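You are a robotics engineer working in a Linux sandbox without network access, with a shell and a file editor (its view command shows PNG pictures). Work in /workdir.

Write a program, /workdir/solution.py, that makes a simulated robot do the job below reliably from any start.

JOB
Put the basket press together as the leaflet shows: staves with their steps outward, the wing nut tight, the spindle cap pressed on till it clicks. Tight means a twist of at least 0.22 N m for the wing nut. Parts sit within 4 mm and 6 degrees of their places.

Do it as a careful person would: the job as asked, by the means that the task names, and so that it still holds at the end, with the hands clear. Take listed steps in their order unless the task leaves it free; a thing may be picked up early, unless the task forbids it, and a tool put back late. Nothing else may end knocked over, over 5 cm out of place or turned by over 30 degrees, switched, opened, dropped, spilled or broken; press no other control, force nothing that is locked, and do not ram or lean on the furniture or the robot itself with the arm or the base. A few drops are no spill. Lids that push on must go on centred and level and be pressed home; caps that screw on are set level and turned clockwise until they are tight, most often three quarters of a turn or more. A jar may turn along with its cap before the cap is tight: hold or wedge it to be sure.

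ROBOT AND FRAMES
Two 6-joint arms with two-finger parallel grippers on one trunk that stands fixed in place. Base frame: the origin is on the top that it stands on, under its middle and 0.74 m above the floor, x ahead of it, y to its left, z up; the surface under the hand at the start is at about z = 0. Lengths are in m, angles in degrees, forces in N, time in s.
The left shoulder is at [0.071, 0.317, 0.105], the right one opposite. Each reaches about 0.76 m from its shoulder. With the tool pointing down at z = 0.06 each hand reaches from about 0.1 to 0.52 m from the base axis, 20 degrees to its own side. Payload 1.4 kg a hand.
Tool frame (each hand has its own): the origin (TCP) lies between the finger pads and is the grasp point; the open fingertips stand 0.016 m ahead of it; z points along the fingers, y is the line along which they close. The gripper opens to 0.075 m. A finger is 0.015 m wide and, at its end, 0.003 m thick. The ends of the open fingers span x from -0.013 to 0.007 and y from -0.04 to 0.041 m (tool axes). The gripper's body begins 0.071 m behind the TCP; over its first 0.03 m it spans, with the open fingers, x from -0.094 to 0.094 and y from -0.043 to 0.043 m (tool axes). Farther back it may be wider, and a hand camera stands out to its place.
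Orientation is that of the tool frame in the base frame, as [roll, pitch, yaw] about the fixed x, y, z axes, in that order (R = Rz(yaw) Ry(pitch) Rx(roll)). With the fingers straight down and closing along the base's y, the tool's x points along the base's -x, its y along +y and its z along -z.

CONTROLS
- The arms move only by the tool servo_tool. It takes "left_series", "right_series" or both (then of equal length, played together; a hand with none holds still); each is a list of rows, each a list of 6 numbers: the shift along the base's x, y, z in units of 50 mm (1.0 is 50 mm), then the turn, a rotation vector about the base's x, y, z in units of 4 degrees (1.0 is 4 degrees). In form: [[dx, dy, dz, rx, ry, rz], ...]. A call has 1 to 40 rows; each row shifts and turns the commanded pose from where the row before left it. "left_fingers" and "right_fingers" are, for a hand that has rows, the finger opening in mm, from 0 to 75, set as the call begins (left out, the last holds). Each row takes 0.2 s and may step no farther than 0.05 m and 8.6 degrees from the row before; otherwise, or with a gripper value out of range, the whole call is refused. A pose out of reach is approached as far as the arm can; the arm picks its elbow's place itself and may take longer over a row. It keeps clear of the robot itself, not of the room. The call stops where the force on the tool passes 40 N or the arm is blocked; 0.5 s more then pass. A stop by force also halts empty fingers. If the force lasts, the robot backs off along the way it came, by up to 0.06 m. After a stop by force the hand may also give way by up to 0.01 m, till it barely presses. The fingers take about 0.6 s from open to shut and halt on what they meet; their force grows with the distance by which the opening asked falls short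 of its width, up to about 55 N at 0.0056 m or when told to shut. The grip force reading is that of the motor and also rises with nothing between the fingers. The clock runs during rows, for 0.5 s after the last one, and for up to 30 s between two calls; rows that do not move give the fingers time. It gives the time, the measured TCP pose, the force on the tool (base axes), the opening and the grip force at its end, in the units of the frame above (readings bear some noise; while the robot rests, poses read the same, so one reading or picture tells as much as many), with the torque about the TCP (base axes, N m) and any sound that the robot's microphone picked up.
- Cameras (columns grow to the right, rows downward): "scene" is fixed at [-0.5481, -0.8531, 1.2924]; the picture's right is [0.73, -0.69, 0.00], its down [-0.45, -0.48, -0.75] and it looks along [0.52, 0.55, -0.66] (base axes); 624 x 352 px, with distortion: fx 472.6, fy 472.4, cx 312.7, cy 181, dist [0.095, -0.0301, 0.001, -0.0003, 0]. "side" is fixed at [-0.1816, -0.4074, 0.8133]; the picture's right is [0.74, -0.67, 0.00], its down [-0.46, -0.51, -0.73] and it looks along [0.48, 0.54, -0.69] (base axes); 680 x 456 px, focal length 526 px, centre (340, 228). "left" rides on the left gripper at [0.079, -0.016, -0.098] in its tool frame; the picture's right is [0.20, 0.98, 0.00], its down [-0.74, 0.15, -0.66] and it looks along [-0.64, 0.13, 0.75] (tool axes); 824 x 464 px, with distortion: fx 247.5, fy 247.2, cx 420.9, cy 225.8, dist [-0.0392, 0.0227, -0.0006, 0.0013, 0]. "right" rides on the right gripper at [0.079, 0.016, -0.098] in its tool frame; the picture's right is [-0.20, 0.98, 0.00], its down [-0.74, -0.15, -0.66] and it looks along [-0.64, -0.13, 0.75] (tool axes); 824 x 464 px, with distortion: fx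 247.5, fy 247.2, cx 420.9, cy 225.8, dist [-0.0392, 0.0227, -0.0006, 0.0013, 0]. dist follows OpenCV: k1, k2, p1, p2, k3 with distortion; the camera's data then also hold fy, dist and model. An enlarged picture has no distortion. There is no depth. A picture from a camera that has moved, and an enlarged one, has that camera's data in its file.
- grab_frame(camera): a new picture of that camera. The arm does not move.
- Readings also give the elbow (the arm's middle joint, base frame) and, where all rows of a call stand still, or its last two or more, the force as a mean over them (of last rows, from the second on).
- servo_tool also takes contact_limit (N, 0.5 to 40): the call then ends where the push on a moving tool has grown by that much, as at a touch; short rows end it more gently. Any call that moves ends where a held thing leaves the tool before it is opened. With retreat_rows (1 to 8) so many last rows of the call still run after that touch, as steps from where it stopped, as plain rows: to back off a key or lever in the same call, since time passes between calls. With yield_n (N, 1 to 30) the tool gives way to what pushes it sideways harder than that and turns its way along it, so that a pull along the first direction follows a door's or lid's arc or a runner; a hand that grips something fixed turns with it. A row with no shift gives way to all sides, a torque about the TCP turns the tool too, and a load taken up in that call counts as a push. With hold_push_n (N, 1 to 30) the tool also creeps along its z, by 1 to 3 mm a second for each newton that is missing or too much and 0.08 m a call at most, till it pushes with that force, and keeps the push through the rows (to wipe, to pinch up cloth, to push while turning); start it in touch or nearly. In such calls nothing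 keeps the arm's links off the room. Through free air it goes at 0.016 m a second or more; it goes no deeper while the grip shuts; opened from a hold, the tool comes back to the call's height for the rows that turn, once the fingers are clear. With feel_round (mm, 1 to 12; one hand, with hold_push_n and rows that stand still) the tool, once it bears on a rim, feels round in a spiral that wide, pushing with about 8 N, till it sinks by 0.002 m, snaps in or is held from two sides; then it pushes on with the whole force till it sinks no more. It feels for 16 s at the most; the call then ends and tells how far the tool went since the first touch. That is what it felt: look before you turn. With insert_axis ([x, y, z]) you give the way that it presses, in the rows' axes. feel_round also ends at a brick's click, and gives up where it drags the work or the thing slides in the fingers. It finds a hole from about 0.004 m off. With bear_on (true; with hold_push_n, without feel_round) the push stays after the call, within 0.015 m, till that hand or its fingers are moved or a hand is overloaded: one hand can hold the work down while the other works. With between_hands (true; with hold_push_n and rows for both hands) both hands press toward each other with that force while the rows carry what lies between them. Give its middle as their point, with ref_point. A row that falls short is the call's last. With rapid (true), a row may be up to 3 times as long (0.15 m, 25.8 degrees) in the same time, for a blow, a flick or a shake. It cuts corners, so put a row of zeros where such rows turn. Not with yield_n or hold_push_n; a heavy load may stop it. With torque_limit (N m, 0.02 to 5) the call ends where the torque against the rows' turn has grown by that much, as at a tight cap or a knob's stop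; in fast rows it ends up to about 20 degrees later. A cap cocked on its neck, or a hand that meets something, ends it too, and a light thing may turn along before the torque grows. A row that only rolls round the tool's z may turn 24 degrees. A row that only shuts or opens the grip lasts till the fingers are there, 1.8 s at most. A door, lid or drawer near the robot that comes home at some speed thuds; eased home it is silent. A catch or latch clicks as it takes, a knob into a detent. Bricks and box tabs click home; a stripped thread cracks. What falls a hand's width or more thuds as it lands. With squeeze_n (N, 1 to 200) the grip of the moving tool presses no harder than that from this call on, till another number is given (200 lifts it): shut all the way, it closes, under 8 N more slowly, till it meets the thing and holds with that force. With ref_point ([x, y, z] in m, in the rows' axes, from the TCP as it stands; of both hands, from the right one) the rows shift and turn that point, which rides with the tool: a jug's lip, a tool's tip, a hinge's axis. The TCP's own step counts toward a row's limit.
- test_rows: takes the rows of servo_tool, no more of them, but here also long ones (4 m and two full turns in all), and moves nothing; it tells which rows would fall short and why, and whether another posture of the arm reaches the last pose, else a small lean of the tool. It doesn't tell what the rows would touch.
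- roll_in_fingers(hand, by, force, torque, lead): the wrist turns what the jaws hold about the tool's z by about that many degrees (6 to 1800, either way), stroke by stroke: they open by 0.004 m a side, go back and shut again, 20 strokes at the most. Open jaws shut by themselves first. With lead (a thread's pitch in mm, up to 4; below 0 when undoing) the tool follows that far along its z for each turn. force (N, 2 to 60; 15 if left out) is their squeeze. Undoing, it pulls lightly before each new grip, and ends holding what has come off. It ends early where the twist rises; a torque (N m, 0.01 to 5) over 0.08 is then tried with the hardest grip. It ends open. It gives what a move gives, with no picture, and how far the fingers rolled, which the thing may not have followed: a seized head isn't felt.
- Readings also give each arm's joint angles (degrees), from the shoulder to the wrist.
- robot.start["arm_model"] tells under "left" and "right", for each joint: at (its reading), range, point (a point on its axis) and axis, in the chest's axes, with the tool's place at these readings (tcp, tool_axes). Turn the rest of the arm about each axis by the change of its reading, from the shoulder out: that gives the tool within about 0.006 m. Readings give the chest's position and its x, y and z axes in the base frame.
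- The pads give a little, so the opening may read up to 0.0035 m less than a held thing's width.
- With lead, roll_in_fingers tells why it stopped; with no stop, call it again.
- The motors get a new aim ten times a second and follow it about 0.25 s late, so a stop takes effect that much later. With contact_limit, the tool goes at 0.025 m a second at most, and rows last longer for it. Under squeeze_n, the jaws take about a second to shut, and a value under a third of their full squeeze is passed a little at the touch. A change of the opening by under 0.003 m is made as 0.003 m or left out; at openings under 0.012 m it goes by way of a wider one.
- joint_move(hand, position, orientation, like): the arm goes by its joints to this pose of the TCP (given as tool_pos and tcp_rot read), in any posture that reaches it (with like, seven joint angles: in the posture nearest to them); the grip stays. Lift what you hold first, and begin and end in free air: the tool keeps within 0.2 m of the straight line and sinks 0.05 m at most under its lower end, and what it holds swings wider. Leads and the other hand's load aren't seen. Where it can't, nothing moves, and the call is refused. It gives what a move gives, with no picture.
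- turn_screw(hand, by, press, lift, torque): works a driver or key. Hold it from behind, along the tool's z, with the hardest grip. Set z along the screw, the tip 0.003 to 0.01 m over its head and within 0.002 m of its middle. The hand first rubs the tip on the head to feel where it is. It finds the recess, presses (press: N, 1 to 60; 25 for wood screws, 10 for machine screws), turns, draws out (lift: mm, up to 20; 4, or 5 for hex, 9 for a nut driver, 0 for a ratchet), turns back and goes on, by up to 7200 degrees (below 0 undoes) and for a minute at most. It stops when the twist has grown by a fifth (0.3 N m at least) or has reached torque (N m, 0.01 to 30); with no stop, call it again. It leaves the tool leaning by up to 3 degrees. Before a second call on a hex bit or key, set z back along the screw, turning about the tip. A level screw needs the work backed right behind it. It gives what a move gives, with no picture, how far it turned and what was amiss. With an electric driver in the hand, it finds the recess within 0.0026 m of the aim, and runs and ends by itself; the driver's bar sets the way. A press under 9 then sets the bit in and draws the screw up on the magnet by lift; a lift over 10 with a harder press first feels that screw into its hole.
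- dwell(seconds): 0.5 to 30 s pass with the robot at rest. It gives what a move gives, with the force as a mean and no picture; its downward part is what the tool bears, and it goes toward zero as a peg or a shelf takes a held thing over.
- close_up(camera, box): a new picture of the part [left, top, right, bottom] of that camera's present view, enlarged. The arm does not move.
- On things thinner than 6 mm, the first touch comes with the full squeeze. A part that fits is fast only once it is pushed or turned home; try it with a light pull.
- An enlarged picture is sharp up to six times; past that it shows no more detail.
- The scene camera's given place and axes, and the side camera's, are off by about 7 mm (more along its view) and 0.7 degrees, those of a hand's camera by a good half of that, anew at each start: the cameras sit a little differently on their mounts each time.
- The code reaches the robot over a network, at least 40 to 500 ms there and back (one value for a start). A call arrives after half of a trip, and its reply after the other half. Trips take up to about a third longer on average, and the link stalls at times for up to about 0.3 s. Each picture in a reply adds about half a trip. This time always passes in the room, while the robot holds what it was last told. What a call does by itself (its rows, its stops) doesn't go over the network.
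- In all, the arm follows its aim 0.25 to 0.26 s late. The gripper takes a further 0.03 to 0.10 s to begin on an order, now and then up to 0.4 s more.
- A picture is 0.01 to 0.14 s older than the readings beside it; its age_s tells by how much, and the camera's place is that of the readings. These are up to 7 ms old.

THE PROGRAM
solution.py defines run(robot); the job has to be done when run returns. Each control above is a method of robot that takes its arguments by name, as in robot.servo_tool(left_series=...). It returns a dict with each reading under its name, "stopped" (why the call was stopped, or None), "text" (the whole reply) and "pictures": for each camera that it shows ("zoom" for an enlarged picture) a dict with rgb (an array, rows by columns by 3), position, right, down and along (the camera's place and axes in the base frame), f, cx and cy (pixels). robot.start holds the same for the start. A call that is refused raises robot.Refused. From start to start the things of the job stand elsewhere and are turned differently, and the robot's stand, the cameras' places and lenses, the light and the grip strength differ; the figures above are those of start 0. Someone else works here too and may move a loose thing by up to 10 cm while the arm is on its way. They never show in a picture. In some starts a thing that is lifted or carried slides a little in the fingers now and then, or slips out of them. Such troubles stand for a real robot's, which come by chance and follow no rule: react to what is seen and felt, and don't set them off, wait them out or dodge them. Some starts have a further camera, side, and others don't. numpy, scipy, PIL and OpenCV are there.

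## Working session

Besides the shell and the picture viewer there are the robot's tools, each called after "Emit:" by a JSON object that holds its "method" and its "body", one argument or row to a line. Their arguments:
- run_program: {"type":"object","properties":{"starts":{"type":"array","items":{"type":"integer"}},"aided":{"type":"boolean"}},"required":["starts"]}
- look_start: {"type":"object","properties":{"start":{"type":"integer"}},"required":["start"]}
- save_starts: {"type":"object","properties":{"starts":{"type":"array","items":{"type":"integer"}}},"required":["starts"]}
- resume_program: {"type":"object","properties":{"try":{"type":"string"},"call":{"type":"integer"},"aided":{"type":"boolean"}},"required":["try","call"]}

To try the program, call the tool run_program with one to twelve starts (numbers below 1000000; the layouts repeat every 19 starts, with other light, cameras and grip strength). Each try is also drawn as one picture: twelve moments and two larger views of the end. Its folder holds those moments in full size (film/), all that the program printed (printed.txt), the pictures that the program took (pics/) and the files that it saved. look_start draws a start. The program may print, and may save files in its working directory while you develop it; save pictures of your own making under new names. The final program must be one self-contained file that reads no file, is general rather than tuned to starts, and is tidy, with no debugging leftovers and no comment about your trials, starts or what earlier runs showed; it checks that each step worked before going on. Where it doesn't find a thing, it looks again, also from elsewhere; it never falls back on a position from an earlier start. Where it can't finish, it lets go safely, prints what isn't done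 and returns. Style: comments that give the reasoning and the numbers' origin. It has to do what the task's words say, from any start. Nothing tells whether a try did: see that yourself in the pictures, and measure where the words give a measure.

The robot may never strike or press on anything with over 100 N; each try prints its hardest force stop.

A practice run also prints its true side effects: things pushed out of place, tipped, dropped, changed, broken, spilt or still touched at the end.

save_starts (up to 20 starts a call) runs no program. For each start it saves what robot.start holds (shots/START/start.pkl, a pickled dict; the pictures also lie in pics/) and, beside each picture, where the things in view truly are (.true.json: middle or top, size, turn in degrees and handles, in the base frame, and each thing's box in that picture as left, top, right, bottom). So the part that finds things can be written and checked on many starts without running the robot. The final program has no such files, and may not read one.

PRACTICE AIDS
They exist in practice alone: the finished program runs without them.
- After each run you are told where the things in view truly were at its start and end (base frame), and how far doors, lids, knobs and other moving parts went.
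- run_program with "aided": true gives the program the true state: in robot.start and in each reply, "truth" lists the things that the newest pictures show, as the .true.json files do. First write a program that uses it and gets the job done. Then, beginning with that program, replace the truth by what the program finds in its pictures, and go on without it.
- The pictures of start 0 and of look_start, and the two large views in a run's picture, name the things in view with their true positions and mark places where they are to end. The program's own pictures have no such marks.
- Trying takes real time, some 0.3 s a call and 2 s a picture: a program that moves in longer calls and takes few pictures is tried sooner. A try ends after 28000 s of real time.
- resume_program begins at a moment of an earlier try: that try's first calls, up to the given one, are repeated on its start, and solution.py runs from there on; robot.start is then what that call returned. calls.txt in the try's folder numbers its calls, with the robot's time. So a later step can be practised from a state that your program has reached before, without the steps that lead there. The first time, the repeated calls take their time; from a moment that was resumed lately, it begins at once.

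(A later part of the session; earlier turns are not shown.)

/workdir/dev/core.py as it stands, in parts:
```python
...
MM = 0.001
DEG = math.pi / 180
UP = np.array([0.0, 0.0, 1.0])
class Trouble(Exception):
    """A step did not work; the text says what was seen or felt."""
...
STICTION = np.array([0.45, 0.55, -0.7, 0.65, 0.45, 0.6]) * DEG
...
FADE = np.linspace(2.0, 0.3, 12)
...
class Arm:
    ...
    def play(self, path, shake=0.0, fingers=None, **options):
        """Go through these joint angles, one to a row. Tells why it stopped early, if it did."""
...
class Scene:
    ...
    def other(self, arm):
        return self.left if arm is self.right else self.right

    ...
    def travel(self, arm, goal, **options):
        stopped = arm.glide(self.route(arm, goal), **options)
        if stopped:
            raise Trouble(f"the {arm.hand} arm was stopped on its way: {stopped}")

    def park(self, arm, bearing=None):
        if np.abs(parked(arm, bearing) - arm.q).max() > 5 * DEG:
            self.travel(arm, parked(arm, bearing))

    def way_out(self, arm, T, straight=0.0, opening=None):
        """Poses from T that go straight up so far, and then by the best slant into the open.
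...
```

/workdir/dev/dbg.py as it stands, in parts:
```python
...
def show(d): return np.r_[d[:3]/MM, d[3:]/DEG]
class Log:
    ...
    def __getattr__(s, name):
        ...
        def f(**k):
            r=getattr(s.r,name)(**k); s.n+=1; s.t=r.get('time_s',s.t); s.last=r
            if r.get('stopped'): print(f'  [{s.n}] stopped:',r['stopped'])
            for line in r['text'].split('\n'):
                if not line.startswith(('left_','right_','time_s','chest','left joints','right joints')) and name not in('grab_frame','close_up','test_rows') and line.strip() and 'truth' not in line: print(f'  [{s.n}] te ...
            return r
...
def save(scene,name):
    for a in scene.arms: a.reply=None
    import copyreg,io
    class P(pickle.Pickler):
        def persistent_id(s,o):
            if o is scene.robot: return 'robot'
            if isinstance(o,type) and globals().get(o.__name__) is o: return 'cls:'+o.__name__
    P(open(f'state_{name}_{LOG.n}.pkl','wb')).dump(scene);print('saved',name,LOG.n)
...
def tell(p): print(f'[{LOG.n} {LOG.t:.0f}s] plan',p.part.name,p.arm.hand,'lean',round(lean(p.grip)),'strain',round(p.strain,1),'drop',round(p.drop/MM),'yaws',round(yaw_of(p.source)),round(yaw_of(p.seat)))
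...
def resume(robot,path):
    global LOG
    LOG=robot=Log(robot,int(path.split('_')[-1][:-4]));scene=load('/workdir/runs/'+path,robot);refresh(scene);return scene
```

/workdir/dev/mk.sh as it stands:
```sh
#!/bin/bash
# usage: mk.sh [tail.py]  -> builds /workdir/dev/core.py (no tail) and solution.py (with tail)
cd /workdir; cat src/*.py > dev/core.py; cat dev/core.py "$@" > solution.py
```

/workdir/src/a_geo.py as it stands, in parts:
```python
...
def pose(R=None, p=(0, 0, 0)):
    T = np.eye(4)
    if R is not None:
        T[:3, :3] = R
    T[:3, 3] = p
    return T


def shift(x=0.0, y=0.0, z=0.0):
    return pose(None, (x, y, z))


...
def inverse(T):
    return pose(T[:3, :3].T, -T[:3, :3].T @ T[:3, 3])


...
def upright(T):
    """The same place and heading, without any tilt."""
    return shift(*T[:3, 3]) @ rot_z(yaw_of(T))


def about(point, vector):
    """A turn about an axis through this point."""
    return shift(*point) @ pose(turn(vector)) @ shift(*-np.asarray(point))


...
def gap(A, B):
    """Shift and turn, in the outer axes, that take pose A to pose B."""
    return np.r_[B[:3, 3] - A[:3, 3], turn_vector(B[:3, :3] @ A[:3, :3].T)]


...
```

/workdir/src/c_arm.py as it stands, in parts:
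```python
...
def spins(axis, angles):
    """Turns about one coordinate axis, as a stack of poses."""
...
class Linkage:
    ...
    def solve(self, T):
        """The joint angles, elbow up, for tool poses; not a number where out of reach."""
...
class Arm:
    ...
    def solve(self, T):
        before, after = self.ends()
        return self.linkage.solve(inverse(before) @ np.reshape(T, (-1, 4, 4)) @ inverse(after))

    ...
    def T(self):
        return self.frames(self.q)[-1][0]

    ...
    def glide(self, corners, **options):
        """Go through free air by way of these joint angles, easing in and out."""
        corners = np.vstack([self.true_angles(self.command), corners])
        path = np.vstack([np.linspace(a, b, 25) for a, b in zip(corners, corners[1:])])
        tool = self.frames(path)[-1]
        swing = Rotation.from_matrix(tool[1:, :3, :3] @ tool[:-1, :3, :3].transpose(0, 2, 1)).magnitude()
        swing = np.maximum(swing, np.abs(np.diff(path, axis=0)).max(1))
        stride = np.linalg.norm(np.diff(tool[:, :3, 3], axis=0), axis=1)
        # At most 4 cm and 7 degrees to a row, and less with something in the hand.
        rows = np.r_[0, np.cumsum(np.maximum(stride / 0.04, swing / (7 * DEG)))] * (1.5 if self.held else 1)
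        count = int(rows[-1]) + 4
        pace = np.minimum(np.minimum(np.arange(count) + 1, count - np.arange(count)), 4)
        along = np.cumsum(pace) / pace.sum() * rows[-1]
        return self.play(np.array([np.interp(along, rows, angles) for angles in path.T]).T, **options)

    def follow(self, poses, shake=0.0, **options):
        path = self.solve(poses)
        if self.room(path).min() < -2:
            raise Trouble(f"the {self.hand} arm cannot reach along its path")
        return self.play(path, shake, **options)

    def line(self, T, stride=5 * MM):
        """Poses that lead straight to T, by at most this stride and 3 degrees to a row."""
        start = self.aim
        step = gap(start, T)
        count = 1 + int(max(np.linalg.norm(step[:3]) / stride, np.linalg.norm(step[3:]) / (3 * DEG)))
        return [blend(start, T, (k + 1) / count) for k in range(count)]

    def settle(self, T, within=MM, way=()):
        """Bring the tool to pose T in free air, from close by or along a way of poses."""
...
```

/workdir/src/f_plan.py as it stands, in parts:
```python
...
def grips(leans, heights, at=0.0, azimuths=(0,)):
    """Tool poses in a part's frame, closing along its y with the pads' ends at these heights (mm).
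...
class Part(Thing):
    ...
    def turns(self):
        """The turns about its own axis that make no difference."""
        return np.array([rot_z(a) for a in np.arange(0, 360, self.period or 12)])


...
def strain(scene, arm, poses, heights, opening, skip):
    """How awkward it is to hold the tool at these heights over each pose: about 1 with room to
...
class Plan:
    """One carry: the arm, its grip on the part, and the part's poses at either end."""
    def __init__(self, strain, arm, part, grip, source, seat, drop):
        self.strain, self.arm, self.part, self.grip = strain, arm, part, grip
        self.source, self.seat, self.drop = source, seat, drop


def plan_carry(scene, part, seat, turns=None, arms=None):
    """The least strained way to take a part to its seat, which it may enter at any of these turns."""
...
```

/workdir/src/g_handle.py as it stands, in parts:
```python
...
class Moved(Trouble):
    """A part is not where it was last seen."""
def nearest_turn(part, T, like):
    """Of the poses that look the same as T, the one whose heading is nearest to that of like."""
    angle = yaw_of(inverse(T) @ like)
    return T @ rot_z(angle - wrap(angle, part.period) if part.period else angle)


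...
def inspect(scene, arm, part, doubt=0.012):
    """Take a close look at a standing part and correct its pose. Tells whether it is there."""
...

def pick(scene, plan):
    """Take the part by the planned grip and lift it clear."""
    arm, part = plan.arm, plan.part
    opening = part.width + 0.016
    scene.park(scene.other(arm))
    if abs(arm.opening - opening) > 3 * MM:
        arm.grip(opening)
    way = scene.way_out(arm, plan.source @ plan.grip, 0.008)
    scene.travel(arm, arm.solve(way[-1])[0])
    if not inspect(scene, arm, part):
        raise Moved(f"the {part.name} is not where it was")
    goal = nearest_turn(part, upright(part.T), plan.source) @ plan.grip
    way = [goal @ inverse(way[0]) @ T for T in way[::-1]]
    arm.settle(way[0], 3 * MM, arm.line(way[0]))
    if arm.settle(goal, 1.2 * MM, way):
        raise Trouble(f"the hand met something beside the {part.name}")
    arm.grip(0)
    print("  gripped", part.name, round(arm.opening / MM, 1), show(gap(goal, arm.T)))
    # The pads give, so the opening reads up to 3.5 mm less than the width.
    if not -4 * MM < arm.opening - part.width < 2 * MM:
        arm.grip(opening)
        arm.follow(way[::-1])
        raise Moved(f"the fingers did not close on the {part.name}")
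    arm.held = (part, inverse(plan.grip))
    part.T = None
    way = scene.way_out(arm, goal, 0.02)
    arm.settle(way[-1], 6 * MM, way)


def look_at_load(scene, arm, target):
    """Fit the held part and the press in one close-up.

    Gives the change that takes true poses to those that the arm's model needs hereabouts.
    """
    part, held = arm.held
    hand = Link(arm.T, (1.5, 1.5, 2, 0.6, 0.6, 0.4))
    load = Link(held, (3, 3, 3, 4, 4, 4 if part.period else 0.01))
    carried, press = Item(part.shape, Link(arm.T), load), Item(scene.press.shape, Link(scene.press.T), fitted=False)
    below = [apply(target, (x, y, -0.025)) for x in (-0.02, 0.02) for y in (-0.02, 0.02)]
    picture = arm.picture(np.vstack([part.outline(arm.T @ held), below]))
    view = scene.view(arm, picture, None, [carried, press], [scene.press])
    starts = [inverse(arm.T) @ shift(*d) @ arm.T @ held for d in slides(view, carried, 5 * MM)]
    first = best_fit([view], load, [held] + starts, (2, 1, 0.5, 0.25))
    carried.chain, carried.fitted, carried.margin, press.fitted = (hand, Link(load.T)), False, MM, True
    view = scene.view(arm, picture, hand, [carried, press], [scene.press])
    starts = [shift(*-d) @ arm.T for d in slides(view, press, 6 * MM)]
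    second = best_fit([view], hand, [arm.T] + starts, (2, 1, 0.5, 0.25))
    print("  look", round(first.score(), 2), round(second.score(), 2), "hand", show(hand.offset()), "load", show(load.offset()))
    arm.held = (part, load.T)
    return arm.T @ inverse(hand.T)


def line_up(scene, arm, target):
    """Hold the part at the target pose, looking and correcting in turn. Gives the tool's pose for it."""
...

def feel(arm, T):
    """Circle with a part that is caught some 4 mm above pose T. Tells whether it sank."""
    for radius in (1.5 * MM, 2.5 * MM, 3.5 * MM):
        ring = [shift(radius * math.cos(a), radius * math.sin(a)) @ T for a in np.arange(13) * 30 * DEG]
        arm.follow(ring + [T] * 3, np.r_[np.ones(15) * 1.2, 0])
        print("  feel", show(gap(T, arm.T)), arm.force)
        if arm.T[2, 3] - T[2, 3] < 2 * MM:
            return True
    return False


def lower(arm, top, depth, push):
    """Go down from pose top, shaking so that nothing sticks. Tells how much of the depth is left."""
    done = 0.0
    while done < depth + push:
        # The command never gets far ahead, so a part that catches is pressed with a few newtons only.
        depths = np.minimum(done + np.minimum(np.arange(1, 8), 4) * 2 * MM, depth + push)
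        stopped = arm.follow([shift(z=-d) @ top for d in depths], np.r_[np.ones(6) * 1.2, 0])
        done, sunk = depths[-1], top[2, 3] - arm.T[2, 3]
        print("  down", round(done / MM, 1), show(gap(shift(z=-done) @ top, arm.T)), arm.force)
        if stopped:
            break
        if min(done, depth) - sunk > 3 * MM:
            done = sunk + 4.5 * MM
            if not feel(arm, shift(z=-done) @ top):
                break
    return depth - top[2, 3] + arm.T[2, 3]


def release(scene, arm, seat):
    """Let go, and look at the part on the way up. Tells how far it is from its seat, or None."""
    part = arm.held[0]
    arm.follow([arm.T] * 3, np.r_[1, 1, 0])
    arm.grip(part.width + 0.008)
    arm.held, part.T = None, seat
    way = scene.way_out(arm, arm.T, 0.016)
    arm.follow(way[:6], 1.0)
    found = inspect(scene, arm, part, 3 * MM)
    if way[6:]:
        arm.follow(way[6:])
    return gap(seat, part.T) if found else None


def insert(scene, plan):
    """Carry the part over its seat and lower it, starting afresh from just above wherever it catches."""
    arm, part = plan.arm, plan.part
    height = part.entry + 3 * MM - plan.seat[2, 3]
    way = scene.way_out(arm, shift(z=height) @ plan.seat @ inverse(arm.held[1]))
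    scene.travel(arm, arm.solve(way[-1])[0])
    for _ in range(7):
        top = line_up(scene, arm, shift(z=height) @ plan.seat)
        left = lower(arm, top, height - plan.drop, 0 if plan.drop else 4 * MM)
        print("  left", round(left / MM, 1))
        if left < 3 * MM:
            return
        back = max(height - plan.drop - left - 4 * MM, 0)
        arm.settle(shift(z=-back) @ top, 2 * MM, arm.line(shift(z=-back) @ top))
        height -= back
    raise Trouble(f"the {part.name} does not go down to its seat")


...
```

```bash
cd /workdir; grep -v '^$' runs/023_start0/printed.txt | cut -c1-150
```

```text
[346 0s] plan stave left lean 20 strain 3.4 drop 0 yaws -13 177
  gripped stave 7.2 [ 0.66 -0.18 -0.69 -0.06  0.02 -0.14]
  look 0.66 0.6 hand [-0.21  1.2  -0.81 -0.32 -0.01 -0.52] load [-1.4  -1.24 -0.27  0.19  0.89  0.35]
  error [ 27.29  -5.53 -54.48   0.26   1.13  -1.97]
  look 0.68 0.62 hand [ 0.49  1.29 -1.26 -0.25 -0.04  0.08] load [ 0.09  0.28 -0.36 -0.1  -0.08 -0.02]
  error [-0.09 -0.16  1.09 -0.25 -0.05  0.43]
  down 8.0 [ 0.01  0.26  0.7   0.12 -0.13 -0.07] [ 0.9  0.3 -0.4]
  down 16.0 [-0.8   0.28  0.54  0.03 -0.23 -0.23] [-0.4 -0.1 -0.4]
  down 23.0 [-0.91  0.16  4.36 -0.11 -0.5   0.07] [0.6 0.6 2.5]
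  left 0.4
  placed stave [-1.79 -0.69 -0.98 -0.23 -1.42 -0.18]
saved s9 370
[370 917s] plan wide hoop right lean 40 strain 1.2 drop 0 yaws 99 87
  gripped wide hoop 11.7 [0.26 1.53 0.79 0.51 0.14 0.1 ]
  look 0.75 0.54 hand [ 0.56 -1.05 -0.82  0.43  0.13 -0.03] load [ 2.85 -0.12 -1.85 -0.08  0.53 -0.05]
  error [-2.47 -1.87  2.5   0.23  0.78 -0.11]
  look 0.75 0.57 hand [ 0.48 -0.83 -0.74  0.3   0.11 -0.01] load [ 0.16  0.06 -0.01 -0.01 -0.01  0.11]
  error [ 0.49 -0.97  0.37 -0.11 -0.18 -0.34]
  down 8.0 [ 0.72  1.15 -1.88  0.08  0.03  0.22] [ 0.4  0.4 -1.6]
  down 16.0 [-0.28  1.48 -1.88 -0.03  0.03  0.22] [ 0.2 -0.4 -1.2]
  down 24.0 [-0.88  0.85 -0.37  0.14 -0.14  0.09] [ 0.6  1.5 -1.2]
  down 32.0 [-0.21 -0.07 -1.15 -0.02  0.04  0.22] [ 0.9  1.6 -1.4]
  down 40.0 [-0.19 -0.44  0.05  0.15 -0.14 -0.01] [-0.2 -0.6 -0.5]
  down 48.0 [-0.18 -1.03 -0.33  0.16 -0.07 -0.05] [-0.3 -0.3 -1.3]
  down 56.0 [-0.51  0.18 -0.38  0.25 -0.14  0.18] [ 0.6  1.1 -0.9]
  down 64.0 [-1.57 -0.06  0.11  0.25 -0.14  0.18] [2.6 0.4 0.3]
  down 72.0 [-0.61 -0.99 -0.1   0.24 -0.15 -0.11] [ 0.4 -0.6 -0.4]
  down 80.0 [-0.77 -1.38 -0.7   0.23 -0.22 -0.08] [ 0.9  1.4 -1.6]
  down 88.0 [-0.49 -1.02  1.94  0.54 -0.31  0.14] [ 0.2  1.3 -0.5]
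  down 96.0 [-0.67 -1.41  1.54  0.53 -0.32  0.04] [ 0.8  0.5 -1.2]
  down 104.0 [-1.27 -0.89  2.08  0.51 -0.4  -0.02] [ 0.4  1.1 -1.4]
  down 112.0 [-1.01 -1.06  2.62  0.69 -0.69  0.21] [-0.2  0.7 -1. ]
  down 120.0 [-0.7  -1.34  4.58  0.78 -0.71  0.01] [ 0.2 -0.8 -1.3]
  feel [-0.89 -1.17  2.63  0.69 -0.43 -0.23] [ 0.8  0.8 -1.6]
  feel [-0.55 -1.88  2.38  0.59 -0.49 -0.19] [-1.  -0.5 -2.2]
  feel [-1.16 -1.02  0.14  0.3  -0.32 -0.14] [ 0.6 -0.4 -1.4]
  down 127.9 [-0.78  0.44  3.01  0.98 -0.66  0.07] [ 0.1 -0.4 -1. ]
  down 129.0 [-1.14 -0.33  3.87  0.9  -0.5   0.1 ] [-0.1  0.2 -0.6]
  left -0.1
  placed wide hoop [-0.07  0.67  0.31 -0.76 -0.11 -0.64]
saved s10 417
[417 1035s] plan narrow hoop right lean 45 strain 1.1 drop 0 yaws 95 87
  gripped narrow hoop 11.7 [ 0.46  0.31  0.27  0.26  0.07 -0.01]
  look 0.75 0.53 hand [ 0.68 -0.69 -1.17  0.2   0.15 -0.01] load [ 1.35  0.17 -1.19 -0.17  0.48  0.19]
  error [-4.33 -0.3  -4.51  0.63  1.45  0.29]
  look 0.76 0.59 hand [ 0.31 -0.95 -0.58  0.17  0.06  0.05] load [-0.06 -0.07  0.    0.01 -0.01 -0.03]
  error [ 0.17 -0.86 -4.06 -0.45  0.11 -0.12]
  look 0.76 0.5 hand [ 0.28 -0.75 -0.51  0.19  0.06  0.02] load [-0.05  0.02 -0.02  0.01  0.06 -0.06]
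  error [ 1.12 -0.49 -0.3   0.1  -0.06 -0.04]
  down 8.0 [ 1.12 -0.3  -2.67 -0.27  0.16  0.01] [-0.5 -0.3 -1.8]
  down 16.0 [ 1.31 -0.99 -2.42 -0.19  0.07 -0.16] [-1.4 -1.2 -1.7]
  down 24.0 [ 0.8   0.36 -1.1  -0.   -0.07  0.09] [ 0.8  1.5 -0.1]
  down 32.0 [-0.12 -0.54 -3.63 -0.19  0.2  -0.12] [-1.9 -1.7 -2.5]
  down 40.0 [-0.02 -0.1  -1.9  -0.   -0.01  0.06] [-0.3  0.2 -1.4]
  down 48.0 [-0.26  1.01 -1.39  0.07 -0.15  0.12] [ 0.7 -0.4 -1.2]
  down 56.0 [-1.46  0.17 -2.33 -0.01 -0.01  0.17] [ 0.3 -0.3 -0.8]
  down 64.0 [-0.97 -0.33 -0.6  -0.11 -0.    0.07] [-0.5 -0.3 -2.4]
  down 72.0 [-1.04 -0.93 -2.77  0.07 -0.1  -0.11] [ 0.5  0.9 -2. ]
  down 80.0 [-0.96 -0.5  -0.59  0.06 -0.23  0.05] [-1.  -0.3 -1.7]
  down 88.0 [-0.64 -0.98  0.07  0.14 -0.43  0.03] [ 1.5  0.6 -0.9]
  down 93.0 [ 0.09  0.4   4.78  0.61 -0.62 -0.03] [-0.2  0.2  0.4]
  left 0.8
  placed narrow hoop [-0.18 -0.37  0.54 -0.85  0.1   0.21]
saved s11 459
[459 1137s] plan press plate right lean 55 strain 0.6 drop 0 yaws -27 51
  gripped press plate 23.7 [ 0.3  -0.12  0.66 -0.08 -0.09 -0.04]
  look 0.55 0.0 hand [0. 0. 0. 0. 0. 0.] load [ 0.4  -0.84 -1.75 -0.37 -0.48  0.  ]
  error [ -6.05   2.56 -22.    -1.4   -0.4    0.  ]
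  look 0.59 0.0 hand [0. 0. 0. 0. 0. 0.] load [ 0.08 -0.06  0.04 -0.03 -0.09  0.  ]
  error [ 0.2  -0.49  0.88 -0.06  0.19  0.  ]
  down 8.0 [ 0.89  1.53 -3.22 -0.39 -0.04  0.08] [ 0.2 -2.1 -2.8]
  down 16.0 [ 0.22  1.27 -3.44 -0.24  0.09  0.  ] [ 1.1  0.4 -1.6]
  down 24.0 [ 0.92  0.39 -1.26 -0.36 -0.28 -0.18] [ 0.6  0.  -1.9]
  down 32.0 [ 0.63  0.15 -3.53 -0.33  0.01 -0.16] [ 0.7  0.1 -3.4]
  down 40.0 [ 0.53 -0.87 -3.1  -0.14 -0.22 -0.15] [-1.  -0.6 -3.9]
  down 48.0 [ 0.4  -0.33 -0.33  0.02 -0.08 -0.12] [ 0.6  0.  -2.3]
  down 56.0 [-0.24 -0.28 -3.17 -0.3  -0.09 -0.04] [ 1.   0.2 -1.6]
  down 64.0 [ 0.46 -0.83 -0.73 -0.06 -0.15 -0.18] [-0.1  0.2 -0.9]
  down 72.0 [-0.24 -0.77 -0.78 -0.02 -0.38 -0.14] [-0.1  0.4 -2.3]
  down 80.0 [ 0.21 -0.82  0.95  0.16 -0.48  0.05] [ 0.3  0.1 -2.8]
  down 88.0 [-0.12 -0.56 -1.44  0.13 -0.38  0.03] [ 2.   0.3 -1.1]
  down 96.0 [-0.16 -0.52 -0.77  0.22 -0.43 -0.09] [ 2.1  0.8 -0.8]
  down 104.0 [ 0.46 -0.82  0.31  0.21 -0.57 -0.05] [ 0.7  1.8 -0.6]
  down 112.0 [-0.13 -0.32  2.33  0.46 -0.62  0.1 ] [ 0.9  1.2 -1.6]
  down 120.0 [-0.26 -0.19  2.8   0.53 -0.69  0.21] [ 0.8  0.7 -1.9]
  down 128.0 [ 0.16 -0.66  3.45  0.68 -0.84 -0.1 ] [ 1.4  1.1 -2.6]
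  feel [-0.39 -0.33  2.84  0.93 -0.76 -0.09] [-0.3  0.  -3.1]
  feel [-0.14 -0.47  3.    0.85 -0.56 -0.12] [ 0.8  1.7 -2.5]
  feel [-0.22 -0.45  3.28  0.83 -0.71 -0.08] [ 0.7  1.1 -1.2]
  left 9.2
  look 0.8 0.78 hand [ 0.84  0.57  0.56  0.1   0.18 -0.07] load [-1.9   0.35  0.09 -0.01 -0.83  0.  ]
  error [ 1.66  0.63  0.18 -0.94  1.1   0.  ]
  look 0.81 0.68 hand [ 0.79 -0.14  0.54 -0.33  0.06  0.2 ] load [-0.21  0.23 -0.24  0.15  0.31 -0.  ]
  error [ 1.35  2.24  3.54  0.38 -0.66 -0.  ]
  look 0.75 0.7 hand [-0.02  0.78 -1.83 -0.56  0.29  0.32] load [-1.21  0.09 -0.    0.1   1.14  0.  ]
  error [ 4.28  3.42 -0.89  1.46 -1.32  0.  ]
  look 0.8 0.74 hand [ 0.97  0.82  0.74 -0.26  0.28  0.15] load [-0.58  0.14 -0.01  0.07  0.16 -0.  ]
  error [ 0.97  2.12  5.33  0.83 -0.41 -0.  ]
  down 8.0 [ 0.28 -1.3   4.77  0.21 -0.28  0.01] [-3.3 -5.6 -0.3]
  feel [-0.91 -0.26  4.68  0.15 -0.34 -0.17] [-1.4 -3.  -1.3]
  feel [-0.81 -0.42  4.21  0.47 -0.32 -0.05] [-2.7 -4.1 -1.3]
  feel [-1.07 -0.08  4.17  0.58 -0.36  0.04] [-3.8 -4.3 -2.6]
  left 9.7
  look 0.8 0.76 hand [ 1.43  1.99  0.73 -0.04  0.42  0.  ] load [-0.81 -0.01  0.11 -0.02  0.33  0.  ]
  error [ 1.86  1.72  0.87  0.74 -0.14  0.  ]
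  look 0.81 0.73 hand [ 1.55  1.26  0.86 -0.4   0.24  0.25] load [-0.24  0.07 -0.09  0.06  0.22 -0.  ]
  error [ 0.7   1.35  0.9  -0.06 -0.55 -0.  ]
  look 0.8 0.75 hand [ 1.2   1.84  0.28 -0.2   0.45  0.11] load [-0.36  0.03 -0.03  0.04  0.37  0.  ]
  error [ 1.44  1.92  0.13  0.92 -0.29  0.  ]
  look 0.8 0.78 hand [ 1.24  1.7   0.31 -0.19  0.53  0.1 ] load [-0.47  0.    0.01 -0.01  0.25  0.  ]
  error [ 1.66  1.47  0.29  0.66 -0.42  0.  ]
  down 8.0 [ 0.36 -1.22  4.95  0.24 -0.26  0.15] [-6.5 -9.5  0.9]
  feel [-0.47 -0.67  3.45  0.38 -0.28 -0.19] [-6.5 -8.6 -0.1]
  feel [-0.11 -1.08  3.35  0.5  -0.17 -0.04] [-5.9 -8.6  0. ]
  feel [-0.41 -0.89  3.16  0.48 -0.05  0.04] [-4.5 -7.   0. ]
  left 8.8
  look 0.82 0.78 hand [ 1.95  1.31  1.37 -0.46  0.48  0.29] load [-0.52  0.03  0.08  0.03  0.2  -0.  ]
  error [ 0.42  1.28  4.26  0.17 -0.71 -0.  ]
  [553] stopped: stopped in row 13 (right hand): the arm was blocked; the commanded pose is now the measured one
  [553] text: stops so far: 1
  [553] text: stopped in row 13 (right hand): the arm was blocked; the commanded pose is now the measured one
  look 0.76 0.77 hand [ 0.22  0.25  0.3  -0.37 -0.19  0.23] load [-0.46  0.25 -0.25  0.17  0.72 -0.  ]
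  error [ 2.86  4.18  5.77  1.04 -1.22 -0.  ]
  [555] text: stops so far: 1
  [556] text: stops so far: 1
  [557] text: stops so far: 1
  [558] text: stops so far: 1
  look 0.74 0.79 hand [ 1.25  0.94  0.59 -0.02  0.28  0.  ] load [-0.33  0.19  0.05  0.17  0.23 -0.  ]
  error [ 3.23  2.74  4.51  1.28 -0.56 -0.  ]
  [560] text: stops so far: 1
  [561] text: stops so far: 1
  [562] text: stops so far: 1
  [563] text: stops so far: 1
  look 0.81 0.77 hand [ 1.11  1.28  0.65 -0.3   0.11  0.19] load [-0.45 -0.3   0.04 -0.24  0.13  0.  ]
  error [ 0.9   2.06  0.99  0.21 -0.26 -0.  ]
  [565] text: stops so far: 1
  [566] text: stops so far: 1
  [567] text: stops so far: 1
  down 8.0 [-0.75 -0.74  5.78  0.13 -0.11  0.  ] [-0.6 -0.7  0.1]
  [568] text: stops so far: 1
  feel [-0.67 -0.88  3.53  0.06 -0.05 -0.2 ] [-2.9 -2.4 -1.3]
  [569] text: stops so far: 1
  feel [-0.37 -0.9   2.82  0.11  0.   -0.02] [-2.1 -2.6 -2.2]
  [570] text: stops so far: 1
  feel [ 0.18 -1.29  1.71 -0.24 -0.03 -0.13] [-1.9 -2.7 -1.1]
  [571] text: stops so far: 1
  down 14.7 [ 0.14 -1.36  5.92  0.03 -0.2  -0.05] [-1.7 -3.9 -1.3]
  [572] text: stops so far: 1
  feel [-0.17 -1.17  4.41  0.06 -0.04 -0.2 ] [-2.3 -2.6 -1.5]
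  [573] text: stops so far: 1
  feel [ 0.03 -1.19  3.31  0.11  0.01 -0.02] [-2.2 -1.6 -2.2]
  [574] text: stops so far: 1
  feel [-0.07 -1.29  2.61  0.07 -0.03 -0.1 ] [-0.8 -1.6 -2.5]
  left 2.1
  [575] text: stops so far: 1
  [576] text: stops so far: 1
  [577] text: stops so far: 1
  [579] text: stops so far: 1
  placed press plate [ 1.   -2.14  1.22 -0.09  0.15 -0.  ]
saved s12 579
[579 1482s] plan thrust collar left lean 35 strain 1.0 drop 0 yaws -58 -57
  [581] text: stops so far: 1
  [582] text: stops so far: 1
  [584] text: stops so far: 1
  [586] text: stops so far: 1
  [587] text: stops so far: 1
  [588] text: stops so far: 1
  gripped thrust collar 32.7 [ 0.17 -0.54  0.63 -0.06 -0.02 -0.28]
  [589] text: stops so far: 1
  [591] text: stops so far: 1
  look 0.7 0.58 hand [-0.    1.39 -1.63  0.01 -0.03 -0.01] load [-0.3  -0.06 -0.86  0.   -0.2  -0.  ]
  error [  0.06  -2.2  -20.42   0.67   0.73  -0.  ]
  [593] text: stops so far: 1
  [594] text: stops so far: 1
  [595] text: stops so far: 1
  look 0.71 0.63 hand [ 0.43  1.5  -0.52 -0.12  0.07  0.03] load [-0.58  0.05  0.18  0.09  0.18  0.  ]
  error [-0.98 -0.28  1.39 -0.35 -0.02  0.  ]
  [597] text: stops so far: 1
  down 8.0 [ 1.52 -0.57  0.07  0.06 -0.09 -0.07] [ 0.5  0.1 -0.9]
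  [598] text: stops so far: 1
  down 16.0 [ 0.88  0.5  -0.08 -0.01  0.17  0.16] [-0.6  0.1 -1.5]
  [599] text: stops so far: 1
  down 24.0 [ 1.13 -0.17 -0.71  0.08  0.23  0.06] [-0.1  0.7 -1.4]
  [600] text: stops so far: 1
  down 32.0 [ 0.57  0.67 -1.17  0.05  0.1   0.02] [-0.9  0.  -2. ]
  [601] text: stops so far: 1
  down 40.0 [0.75 0.52 0.05 0.16 0.09 0.18] [-0.4  0.8 -0.7]
  [602] text: stops so far: 1
  down 48.0 [ 0.72  0.29  0.39  0.13 -0.03  0.14] [-1.6  0.1 -0.6]
  [603] text: stops so far: 1
  down 51.0 [ 0.68  0.12  3.31 -0.23 -0.39  0.08] [-0.5  0.4  1.8]
  left -0.7
  [604] text: stops so far: 1
  [605] text: stops so far: 1
  [606] text: stops so far: 1
  [608] text: stops so far: 1
  placed thrust collar [-0.88 -1.75 -0.61 -0.08 -0.13 -0.  ]
saved s13 608
```

```bash
cd /workdir; sed -i "s/'left joints','right joints'))/'left joints','right joints','stops so far','stopped in'))/" dev/dbg.py; cat > dev/e12.py <<'E'
def run(robot):
    scene=resume(robot,'023_start0/state_s13_608.pkl')
    arm=scene.right;q0=arm.q
    def obs(tag):
        Q=[]
        for k in range(2): arm.play([q0]*13,np.r_[FADE,0]*(-1)**k);Q.append(arm.q)
        print(tag,(np.mean(Q,0)-q0)/STICTION)
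    obs('start');obs('start')
    for name,p in {'one':np.r_[np.ones(6)*1.2,0],'two':np.r_[np.ones(6)*1.2,0,0],'odd':np.r_[np.ones(5)*1.2,0],'lead0':np.r_[0,0,np.ones(6)*1.2,0]}.items():
        for k in range(14): arm.play([q0]*len(p),p)
        obs(name)
    for k in range(14): arm.play([q0]*7,np.r_[np.ones(6)*1.2,0]*(-1)**k)
    obs('alt')
    print(arm.reply['text'])
E
dev/mk.sh dev/dbg.py dev/e12.py
```

```text
(no output)
```

Emit:
{"method": "resume_program", "body": {
  "try": "023_start0",
  "call": 608
}}

```text
start 0: the program ran to its end; ended at 1752 s after 84 calls; force stops 0; side effects: none; picture: runs/024_start0/film.png
truly, at the start (base frame, m): drain plate middle [0.245, -0.156, 0.011], turned -74.0 degrees; beech stave middle [0.415, 0.46, 0.053], turned 80.0 degrees; beech stave middle [0.405, 0.399, 0.053], turned 80.0 degrees; beech stave middle [0.394, 0.337, 0.053], turned 80.0 degrees; beech stave middle [0.384, 0.276, 0.053], turned 80.0 degrees; beech stave middle [0.491, 0.447, 0.053], turned -100.0 degrees; beech stave middle [0.48, 0.386, 0.053], turned -100.0 degrees; beech stave middle [0.47, 0.325, 0.053], turned -100.0 degrees; beech stave middle [0.46, 0.264, 0.053], turned -100.0 degrees; wide hoop middle [0.225, 0.007, 0.007], turned -78.0 degrees; narrow hoop middle [0.404, -0.023, 0.007], turned -82.0 degrees; press plate middle [0.478, -0.221, 0.044], turned -120.0 degrees; thrust collar middle [0.322, 0.299, 0.005], turned -67.0 degrees; wing nut middle [0.24, 0.42, 0.013], turned -96.0 degrees; spindle cap middle [0.337, 0.44, 0.011], turned -69.0 degrees; tea light middle [0.41, -0.59, 0.028], turned 114.0 degrees
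truly, at the end (base frame, m): drain plate middle [0.35, 0.15, 0.047], turned 89.0 degrees; beech stave middle [0.313, 0.187, 0.083], turned 45.0 degrees; beech stave middle [0.35, 0.203, 0.083], turned 0.0 degrees; beech stave middle [0.387, 0.187, 0.083], turned -45.0 degrees; beech stave middle [0.402, 0.15, 0.084], turned -90.0 degrees; beech stave middle [0.386, 0.114, 0.084], turned -135.0 degrees; beech stave middle [0.313, 0.114, 0.084], turned 135.0 degrees; beech stave middle [0.35, 0.099, 0.084], turned -180.0 degrees; beech stave middle [0.298, 0.15, 0.084], turned 90.0 degrees; wide hoop middle [0.349, 0.151, 0.075], turned -90.0 degrees; narrow hoop middle [0.35, 0.151, 0.111], turned -90.0 degrees; press plate middle [0.351, 0.15, 0.102], turned -37.0 degrees; thrust collar middle [0.351, 0.15, 0.151], turned -66.0 degrees; wing nut middle [0.24, 0.42, 0.013], turned -96.0 degrees; spindle cap middle [0.337, 0.44, 0.011], turned -69.0 degrees; basket press leaflet middle [0.634, 0.117, 0.133], turned -94.0 degrees
start [12.22 -0.6   5.63 -1.54 10.81  5.67]
start [12.05 -0.55  5.73 -1.61 10.35  5.61]
one [12.14 -0.49  5.04 -2.05 10.47  5.44]
two [12.78 -0.09  4.93 -2.32 11.49  6.02]
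odd [12.55 -0.05  4.79 -2.38 11.18  5.9 ]
lead0 [13.28 -0.25  4.28 -2.97 11.38  5.92]
alt [12.88 -0.3   3.89 -3.25 10.92  5.78]
time_s: 1751.9
left_tool_pos: [0.3518, 0.1562, 0.2263]
left_tcp_rot: [-177.1, 34.5, 127.7]
left_force: [0.0, -0.1, 0.6]
left_ft_torque: [0.0, 0.0, -0.01]
left_gripper_width: 0.0417
left_grasp_force: 0.1
left_joint angles: [19.5, -3.0, 0.0, 87.2, 67.3, 69.5, -28.5]
left_elbow: [0.0659, 0.2981, 0.3688]
right_tool_pos: [0.3005, -0.3874, 0.3329]
right_tcp_rot: [175.9, 52.3, 147.1]
right_force: [0.4, 1.3, 1.0]
right_ft_torque: [0.01, 0.02, 0.01]
right_gripper_width: 0.0336
right_grasp_force: 0.1
right_joint angles: [-15.5, -25.1, 0.0, 86.2, 67.1, 99.7, 10.7]
right_elbow: [-0.028, -0.2751, 0.3439]
right joints allow a turn about the tool's z of: [110.0, -140.0]
chest position: [-0.0003, -0.0001, 0.105]
chest axes: [[1.0, 0.0, 0.0], [0.0, 1.0, 0.0], [0.0, 0.0, 1.0]]
stops so far: 1
```

```bash
cd /workdir; head -c 600 runs/024_start0/calls.txt; tail -c 400 runs/024_start0/calls.txt; python - <<'E'
s=open('src/c_arm.py').read()
s=s.replace('''        return self.play(np.array([np.interp(along, rows, angles) for angles in path.T]).T, **options)
''','''        stopped = self.play(np.array([np.interp(along, rows, angles) for angles in path.T]).T, **options)
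        # In free air only friction parts a joint from its command; anything more is sag or drift.
        self.command = self.reading + np.clip(self.command - self.reading, -np.abs(STICTION), np.abs(STICTION))
        return stopped
''')
open('src/c_arm.py','w').write(s)
s=open('src/g_handle.py').read()
old=s[s.index('def feel'):s.index('def release')]
new='''def feel(arm, T):
    """Circle about pose T with a part that is caught just above it. Tells whether it sank."""
    caught = arm.T[2, 3]
    for radius in (1.5 * MM, 2.5 * MM, 3.5 * MM):
        ring = [shift(radius * math.cos(a), radius * math.sin(a)) @ T for a in np.arange(13) * 30 * DEG]
        arm.follow(ring + [T] * 3, np.r_[np.ones(15) * 1.2, 0])
        print("  feel", show(gap(T, arm.T)), arm.force)
        if caught - arm.T[2, 3] > 2.5 * MM:
            return True
    return False


def lower(arm, top, depth, push):
    """Go down from pose top, shaking so that nothing sticks. Tells how much of the depth is left."""
    done, usual_lag = 0.0, 0.0
    while done < depth + push + usual_lag - 0.5 * MM:
        # The command never gets far ahead, so a part that catches is pressed with a few newtons only.
        depths = np.minimum(done + np.minimum(np.arange(1, 8), 4) * 2 * MM, depth + push + usual_lag)
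        if arm.follow([shift(z=-d) @ top for d in depths], np.r_[np.ones(6) * 1.2, 0]):
            break
        done, sunk = depths[-1], top[2, 3] - arm.T[2, 3]
        print("  down", round(done / MM, 1), show(gap(shift(z=-done) @ top, arm.T)), arm.force)
        if sunk > depth - 2.5 * MM:
            continue
        if done - sunk < usual_lag + 3 * MM:
            usual_lag = (usual_lag + done - sunk) / 2
            continue
        done = sunk + usual_lag + 5.5 * MM
        if not feel(arm, shift(z=-done) @ top):
            break
    return depth - top[2, 3] + arm.T[2, 3]


'''
s=s.replace(old,new)
old=s[s.index('    for _ in range(7):'):s.index('    raise Trouble(f"the {part.name} does not go down')]
new='''    top, depth = None, height - plan.drop
    for _ in range(7):
        top = line_up(scene, arm, shift(z=height) @ plan.seat) if top is None else top
        left = lower(arm, top, depth, 0 if plan.drop else 4 * MM)
        print("  left", round(left / MM, 1))
        if left < 3 * MM:
            return
        # Once the part is on its way, what it sits on guides it better than the camera can.
        entered = height - plan.drop - left > 0.012
        top = shift(z=6 * MM) @ arm.T if entered else top
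        arm.follow(arm.line(top) + [top] * 3, 1.0)
        top, depth = (top, left + 6 * MM) if entered else (None, height - plan.drop)
'''
s=s.replace(old,new)
old=s[s.index('def pick('):s.index('def look_at_load')]
new='''def take_hold(scene, plan):
    """Close the fingers on a standing part by the planned grip. Gives the tool's pose."""
    arm, part = plan.arm, plan.part
    opening = plan.width + 0.016
    scene.park(scene.other(arm))
    if abs(arm.opening - opening) > 3 * MM:
        arm.grip(opening)
    way = scene.way_out(arm, plan.source @ plan.grip, 0.008)
    scene.travel(arm, arm.solve(way[-1])[0])
    if not inspect(scene, arm, part):
        raise Moved(f"the {part.name} is not where it was")
    goal = nearest_turn(part, upright(part.T), plan.source) @ plan.grip
    way = [goal @ inverse(way[0]) @ T for T in way[::-1]]
    arm.settle(way[0], 3 * MM, arm.line(way[0]))
    if arm.settle(goal, 1.2 * MM, way):
        raise Trouble(f"the hand met something beside the {part.name}")
    arm.grip(0)
    print("  gripped", part.name, round(arm.opening / MM, 1), show(gap(goal, arm.T)))
    # The pads give, so the opening reads up to 3.5 mm less than the width.
    if not -4 * MM < arm.opening - plan.width < 3 * MM:
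        arm.grip(opening)
        arm.follow(way[::-1])
        raise Moved(f"the fingers did not close on the {part.name}")
    arm.held, part.T = (part, inverse(plan.grip)), None
    return goal


def pick(scene, plan):
    """Take the part and lift it clear."""
    way = scene.way_out(plan.arm, take_hold(scene, plan), 0.02)
    plan.arm.settle(way[-1], 8 * MM, way)


'''
s=s.replace(old,new)
s=s.replace("    arm.grip(part.width + 0.008)\n","    arm.grip(arm.opening + 0.01)\n")
open('src/g_handle.py','w').write(s)
s=open('src/f_plan.py').read()
s=s.replace("self.source, self.seat, self.drop = source, seat, drop","self.source, self.seat, self.drop, self.width = source, seat, drop, part.width")
open('src/f_plan.py','w').write(s)
E
cat > dev/e12.py <<'E'
def plan_stroke(scene, nut):
    leans = (-45, -35, -25, 25, 35, 45)
    holds = [(grip, 0.025) for grip in grips(leans, (4,), azimuths=(-12, 0, 12))]
    holds += [(grip, 0.057) for grip in grips(leans, (11,), azimuths=(90,))]
    turned = spins(2, -np.arange(0, 181, 10) * DEG)
    plans = []
    for arm in scene.arms:
        for source in upright(nut.T) @ nut.turns():
            for grip, width in holds:
                cost = strain(scene, arm, source @ turned @ grip, (0,), width + 0.016, [nut])[:, 0]
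                count = np.argmin(np.r_[cost < 3, False])
                if count > 2:
                    plan = Plan(cost[:count].mean() - count, arm, nut, grip, source, source, 0)
                    plan.width, plan.stroke = width, 10 * (count - 1)
                    plans.append(plan)
    return min(plans, key=lambda plan: plan.strain)
def stroke(scene,plan,top,S):
    arm=plan.arm;c=(top@arm.held[1])[:3,3];total=0
    step=15
    a=0
    while a<S:
        A=np.minimum(a+np.minimum(np.arange(1,8),5)*step/5,S)
        P=[shift(z=-2*MM-3*MM*x/360)@about(c,-UP*x*DEG)@top for x in A]
        st=arm.follow(P,np.r_[np.ones(6),0]);a=A[-1]
        e=show(gap(P[-1],arm.T));tz=arm.torque[2]+np.cross(arm.T[:3,3]-c,arm.force)[2]
        print('  turn',a,e,arm.force,round(tz,2),'z',round((arm.T@arm.held[1])[2,3]/MM,1))
        if e[5]>2.5 and tz>.15: step=2
        if tz>.6: return True
def run(robot):
    scene=resume(robot,'023_start0/state_s13_608.pkl');P=scene.press.T;nut=scene.parts[13]
    scene.right.command=scene.right.reading
    try:
        plan=plan_carry(scene,nut,P@shift(z=.166),spins(2,np.arange(0,360,12)*DEG));tell(plan);pick(scene,plan);insert(scene,plan)
        save(scene,'nuton')
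        arm=plan.arm;seat=upright(arm.T@arm.held[1]);seat[:2,3]=P[:2,3]
        stroke(scene,plan,arm.T,45)
        for k in range(16):
            seat=upright(arm.T@arm.held[1]);seat[:2,3]=P[:2,3]
            print(release(scene,arm,seat),show(gap(P,nut.T)))
            save(scene,'nut')
            nut.T=upright(nut.T);nut.T[:2,3]=P[:2,3]
            plan=plan_stroke(scene,nut);tell(plan);print(plan.width,plan.stroke)
            top=take_hold(scene,plan)
            if stroke(scene,plan,top,plan.stroke): break
        seat=upright(arm.T@arm.held[1]);seat[:2,3]=P[:2,3]
        print(release(scene,arm,seat),show(gap(P,nut.T)));save(scene,'tight')
    except Trouble: pass
    print('\n'*40)
E
dev/mk.sh dev/dbg.py dev/e12.py
```

```text
1 3.5 s servo_tool
2 7.0 s servo_tool
3 7.3 s test_rows
4 10.8 s servo_tool
5 11.1 s grab_frame
6 11.5 s test_rows
7 14.0 s servo_tool
8 14.2 s grab_frame
9 14.6 s test_rows
10 18.2 s servo_tool
11 18.8 s test_rows
12 24.2 s servo_tool
13 26.1 s servo_tool
14 26.4 s close_up
15 28.4 s servo_tool
16 28.7 s close_up
17 29.4 s close_up
18 36.7 s test_rows
19 45.0 s servo_tool
20 45.2 s close_up
21 47.7 s test_rows
22 49.9 s servo_tool
23 50.1 s close_up
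24 52.4 s test_rows
25 54.7 s servo_tool
26 55.1 s close_up
27 57.4 s test_rows
28 63.7 s servo_tool
29 64.0 s close_up
30 66.1 s test_rows
31 69.2 s servo_tool
677 1717.4 s servo_tool
678 1719.5 s servo_tool
679 1721.7 s servo_tool
680 1723.9 s servo_tool
681 1726.0 s servo_tool
682 1728.1 s servo_tool
683 1730.2 s servo_tool
684 1732.3 s servo_tool
685 1734.5 s servo_tool
686 1736.6 s servo_tool
687 1738.8 s servo_tool
688 1740.9 s servo_tool
689 1743.1 s servo_tool
690 1745.2 s servo_tool
691 1748.6 s servo_tool
692 1751.9 s servo_tool
```

Emit:
{"method": "resume_program", "body": {
  "try": "023_start0",
  "call": 608
}}

```text
start 0: the program ran to its end; ended at 2345 s after 357 calls; force stops 0; side effects: none; picture: runs/025_start0/film.png
truly, at the start (base frame, m): drain plate middle [0.245, -0.156, 0.011], turned -74.0 degrees; beech stave middle [0.415, 0.46, 0.053], turned 80.0 degrees; beech stave middle [0.405, 0.399, 0.053], turned 80.0 degrees; beech stave middle [0.394, 0.337, 0.053], turned 80.0 degrees; beech stave middle [0.384, 0.276, 0.053], turned 80.0 degrees; beech stave middle [0.491, 0.447, 0.053], turned -100.0 degrees; beech stave middle [0.48, 0.386, 0.053], turned -100.0 degrees; beech stave middle [0.47, 0.325, 0.053], turned -100.0 degrees; beech stave middle [0.46, 0.264, 0.053], turned -100.0 degrees; wide hoop middle [0.225, 0.007, 0.007], turned -78.0 degrees; narrow hoop middle [0.404, -0.023, 0.007], turned -82.0 degrees; press plate middle [0.478, -0.221, 0.044], turned -120.0 degrees; thrust collar middle [0.322, 0.299, 0.005], turned -67.0 degrees; wing nut middle [0.24, 0.42, 0.013], turned -96.0 degrees; spindle cap middle [0.337, 0.44, 0.011], turned -69.0 degrees; tea light middle [0.41, -0.59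, 0.028], turned 114.0 degrees
truly, at the end (base frame, m): drain plate middle [0.35, 0.15, 0.047], turned 89.0 degrees; beech stave middle [0.313, 0.187, 0.083], turned 45.0 degrees; beech stave middle [0.35, 0.203, 0.083], turned 0.0 degrees; beech stave middle [0.387, 0.187, 0.083], turned -45.0 degrees; beech stave middle [0.402, 0.15, 0.084], turned -90.0 degrees; beech stave middle [0.386, 0.114, 0.084], turned -135.0 degrees; beech stave middle [0.313, 0.114, 0.084], turned 135.0 degrees; beech stave middle [0.35, 0.099, 0.084], turned -180.0 degrees; beech stave middle [0.298, 0.15, 0.084], turned 90.0 degrees; wide hoop middle [0.349, 0.151, 0.075], turned -90.0 degrees; narrow hoop middle [0.35, 0.151, 0.111], turned -90.0 degrees; press plate middle [0.351, 0.15, 0.102], turned -37.0 degrees; thrust collar middle [0.351, 0.15, 0.151], turned -66.0 degrees; wing nut middle [0.35, 0.15, 0.171], turned 80.0 degrees; spindle cap middle [0.337, 0.44, 0.011], turned -69.0 degrees; tea light middle [0.31, -0.59, 0.028], turned 153.0 degrees
 -0.51  0.16] [-2.3  0.5 -0.7] -0.01 z 159.4
[-0.    0.   -0.   -0.    0.   -0.04] [ -2.18   0.33 159.26   0.08   0.29 178.76]
saved nut 909
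[909 2225s] plan wing nut left lean 45 strain -10.5 drop 0 yaws -4 -4
0.025 100
  gripped wing nut 24.0 [ 0.08  0.44 -0.26  0.12  0.04 -0.04]
  turn 15.0 [ 0.43  0.47  1.7  -0.19 -0.31  0.77] [-1.4 -0.3  2.2] 0.06 z 159.9
  turn 30.0 [ 0.42  0.23  1.82 -0.18 -0.12  0.61] [ 0.3 -0.2  1.7] 0.09 z 159.9
  turn 45.0 [ 0.38  0.4   1.79 -0.23 -0.27  0.96] [1.  0.  0.5] 0.02 z 159.7
  turn 60.0 [ 0.18  0.74  1.56 -0.46 -0.45  0.58] [-0.3 -0.6  0.6] 0.06 z 159.4
  turn 75.0 [-0.19  0.68  1.44 -0.26 -0.16  0.67] [-1.2  0.4 -0.2] 0.02 z 159.1
  turn 90.0 [-0.37  1.07  0.99 -0.1  -0.1   0.82] [-1.  -1.1 -1.3] 0.06 z 158.5
  turn 100.0 [-0.8   1.05  0.65  0.32 -0.01  0.39] [-1.5 -0.6 -0.2] 0.07 z 158.1
[-0.    0.    0.    0.01 -0.02  0.1 ] [ -1.74   1.14 158.98   1.49  -0.53 -95.81]
saved nut 928
[928 2266s] plan wing nut left lean 45 strain -9.5 drop 0 yaws -99 -99
0.057 90
  gripped wing nut 57.0 [ 0.11  1.98 -0.07  0.5   0.08  0.37]
  turn 15.0 [ 0.03  2.06  2.03  0.35 -0.35  0.53] [ 0.5 -0.5  0.3] 0.04 z 160.3
  turn 30.0 [ 0.24  2.45  1.91  0.24 -0.5   0.81] [ 0.  -0.4 -0.2] 0.05 z 160.1
  turn 45.0 [ 0.38  3.14  1.94  0.28 -0.63  1.09] [-0.8  0.2 -0.1] 0.04 z 160.0
  turn 60.0 [ 0.46  3.2   1.67  0.43 -0.53  0.99] [-0.8  0.8 -0.6] 0.01 z 159.5
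  turn 75.0 [ 0.62  3.47  1.56  0.69 -0.52  0.68] [-2.1  1.2 -1.2] 0.02 z 159.3
  turn 90.0 [ 0.94  3.87  1.14  0.95 -0.59  0.41] [-3.1  0.  -1.1] -0.0 z 158.7
[-0.    0.   -0.   -0.    0.   -0.01] [ -1.4    1.54 158.47   0.1    0.4  174.96]
saved nut 946
[946 2304s] plan wing nut left lean 45 strain -10.4 drop 0 yaws -8 -8
0.025 100
  gripped wing nut 24.0 [ 0.02  0.74 -0.52  0.24  0.13  0.07]
  turn 15.0 [ 0.67  1.18  1.39 -0.12 -0.28  1.1 ] [-2.7  0.3  0.9] 0.05 z 158.8
  turn 30.0 [ 0.5   0.75  1.6  -0.12 -0.01  1.06] [1.5 0.1 1.5] 0.02 z 158.9
  turn 45.0 [ 0.61  1.4   1.52 -0.27 -0.35  1.1 ] [ 1.1 -1.5 -1.1] 0.05 z 158.7
  turn 60.0 [ 0.38  1.28  1.19 -0.4  -0.46  1.44] [ 0.1  0.5 -0.3] 0.05 z 158.3
  turn 75.0 [ 0.38  1.68  1.13 -0.1  -0.19  0.98] [-0.2 -1.6  0.1] 0.05 z 158.1
  turn 90.0 [-0.03  1.8   0.64  0.13 -0.01  0.83] [-1.1 -1.2 -0.5] 0.06 z 157.4
  turn 100.0 [-0.56  1.63  0.46  0.24 -0.    0.55] [-1.   1.1  0. ] 0.04 z 157.1
[-0.    0.    0.    0.   -0.02  0.07] [  -1.48    0.91  157.96    1.3    -0.68 -100.34]
saved tight 965
```

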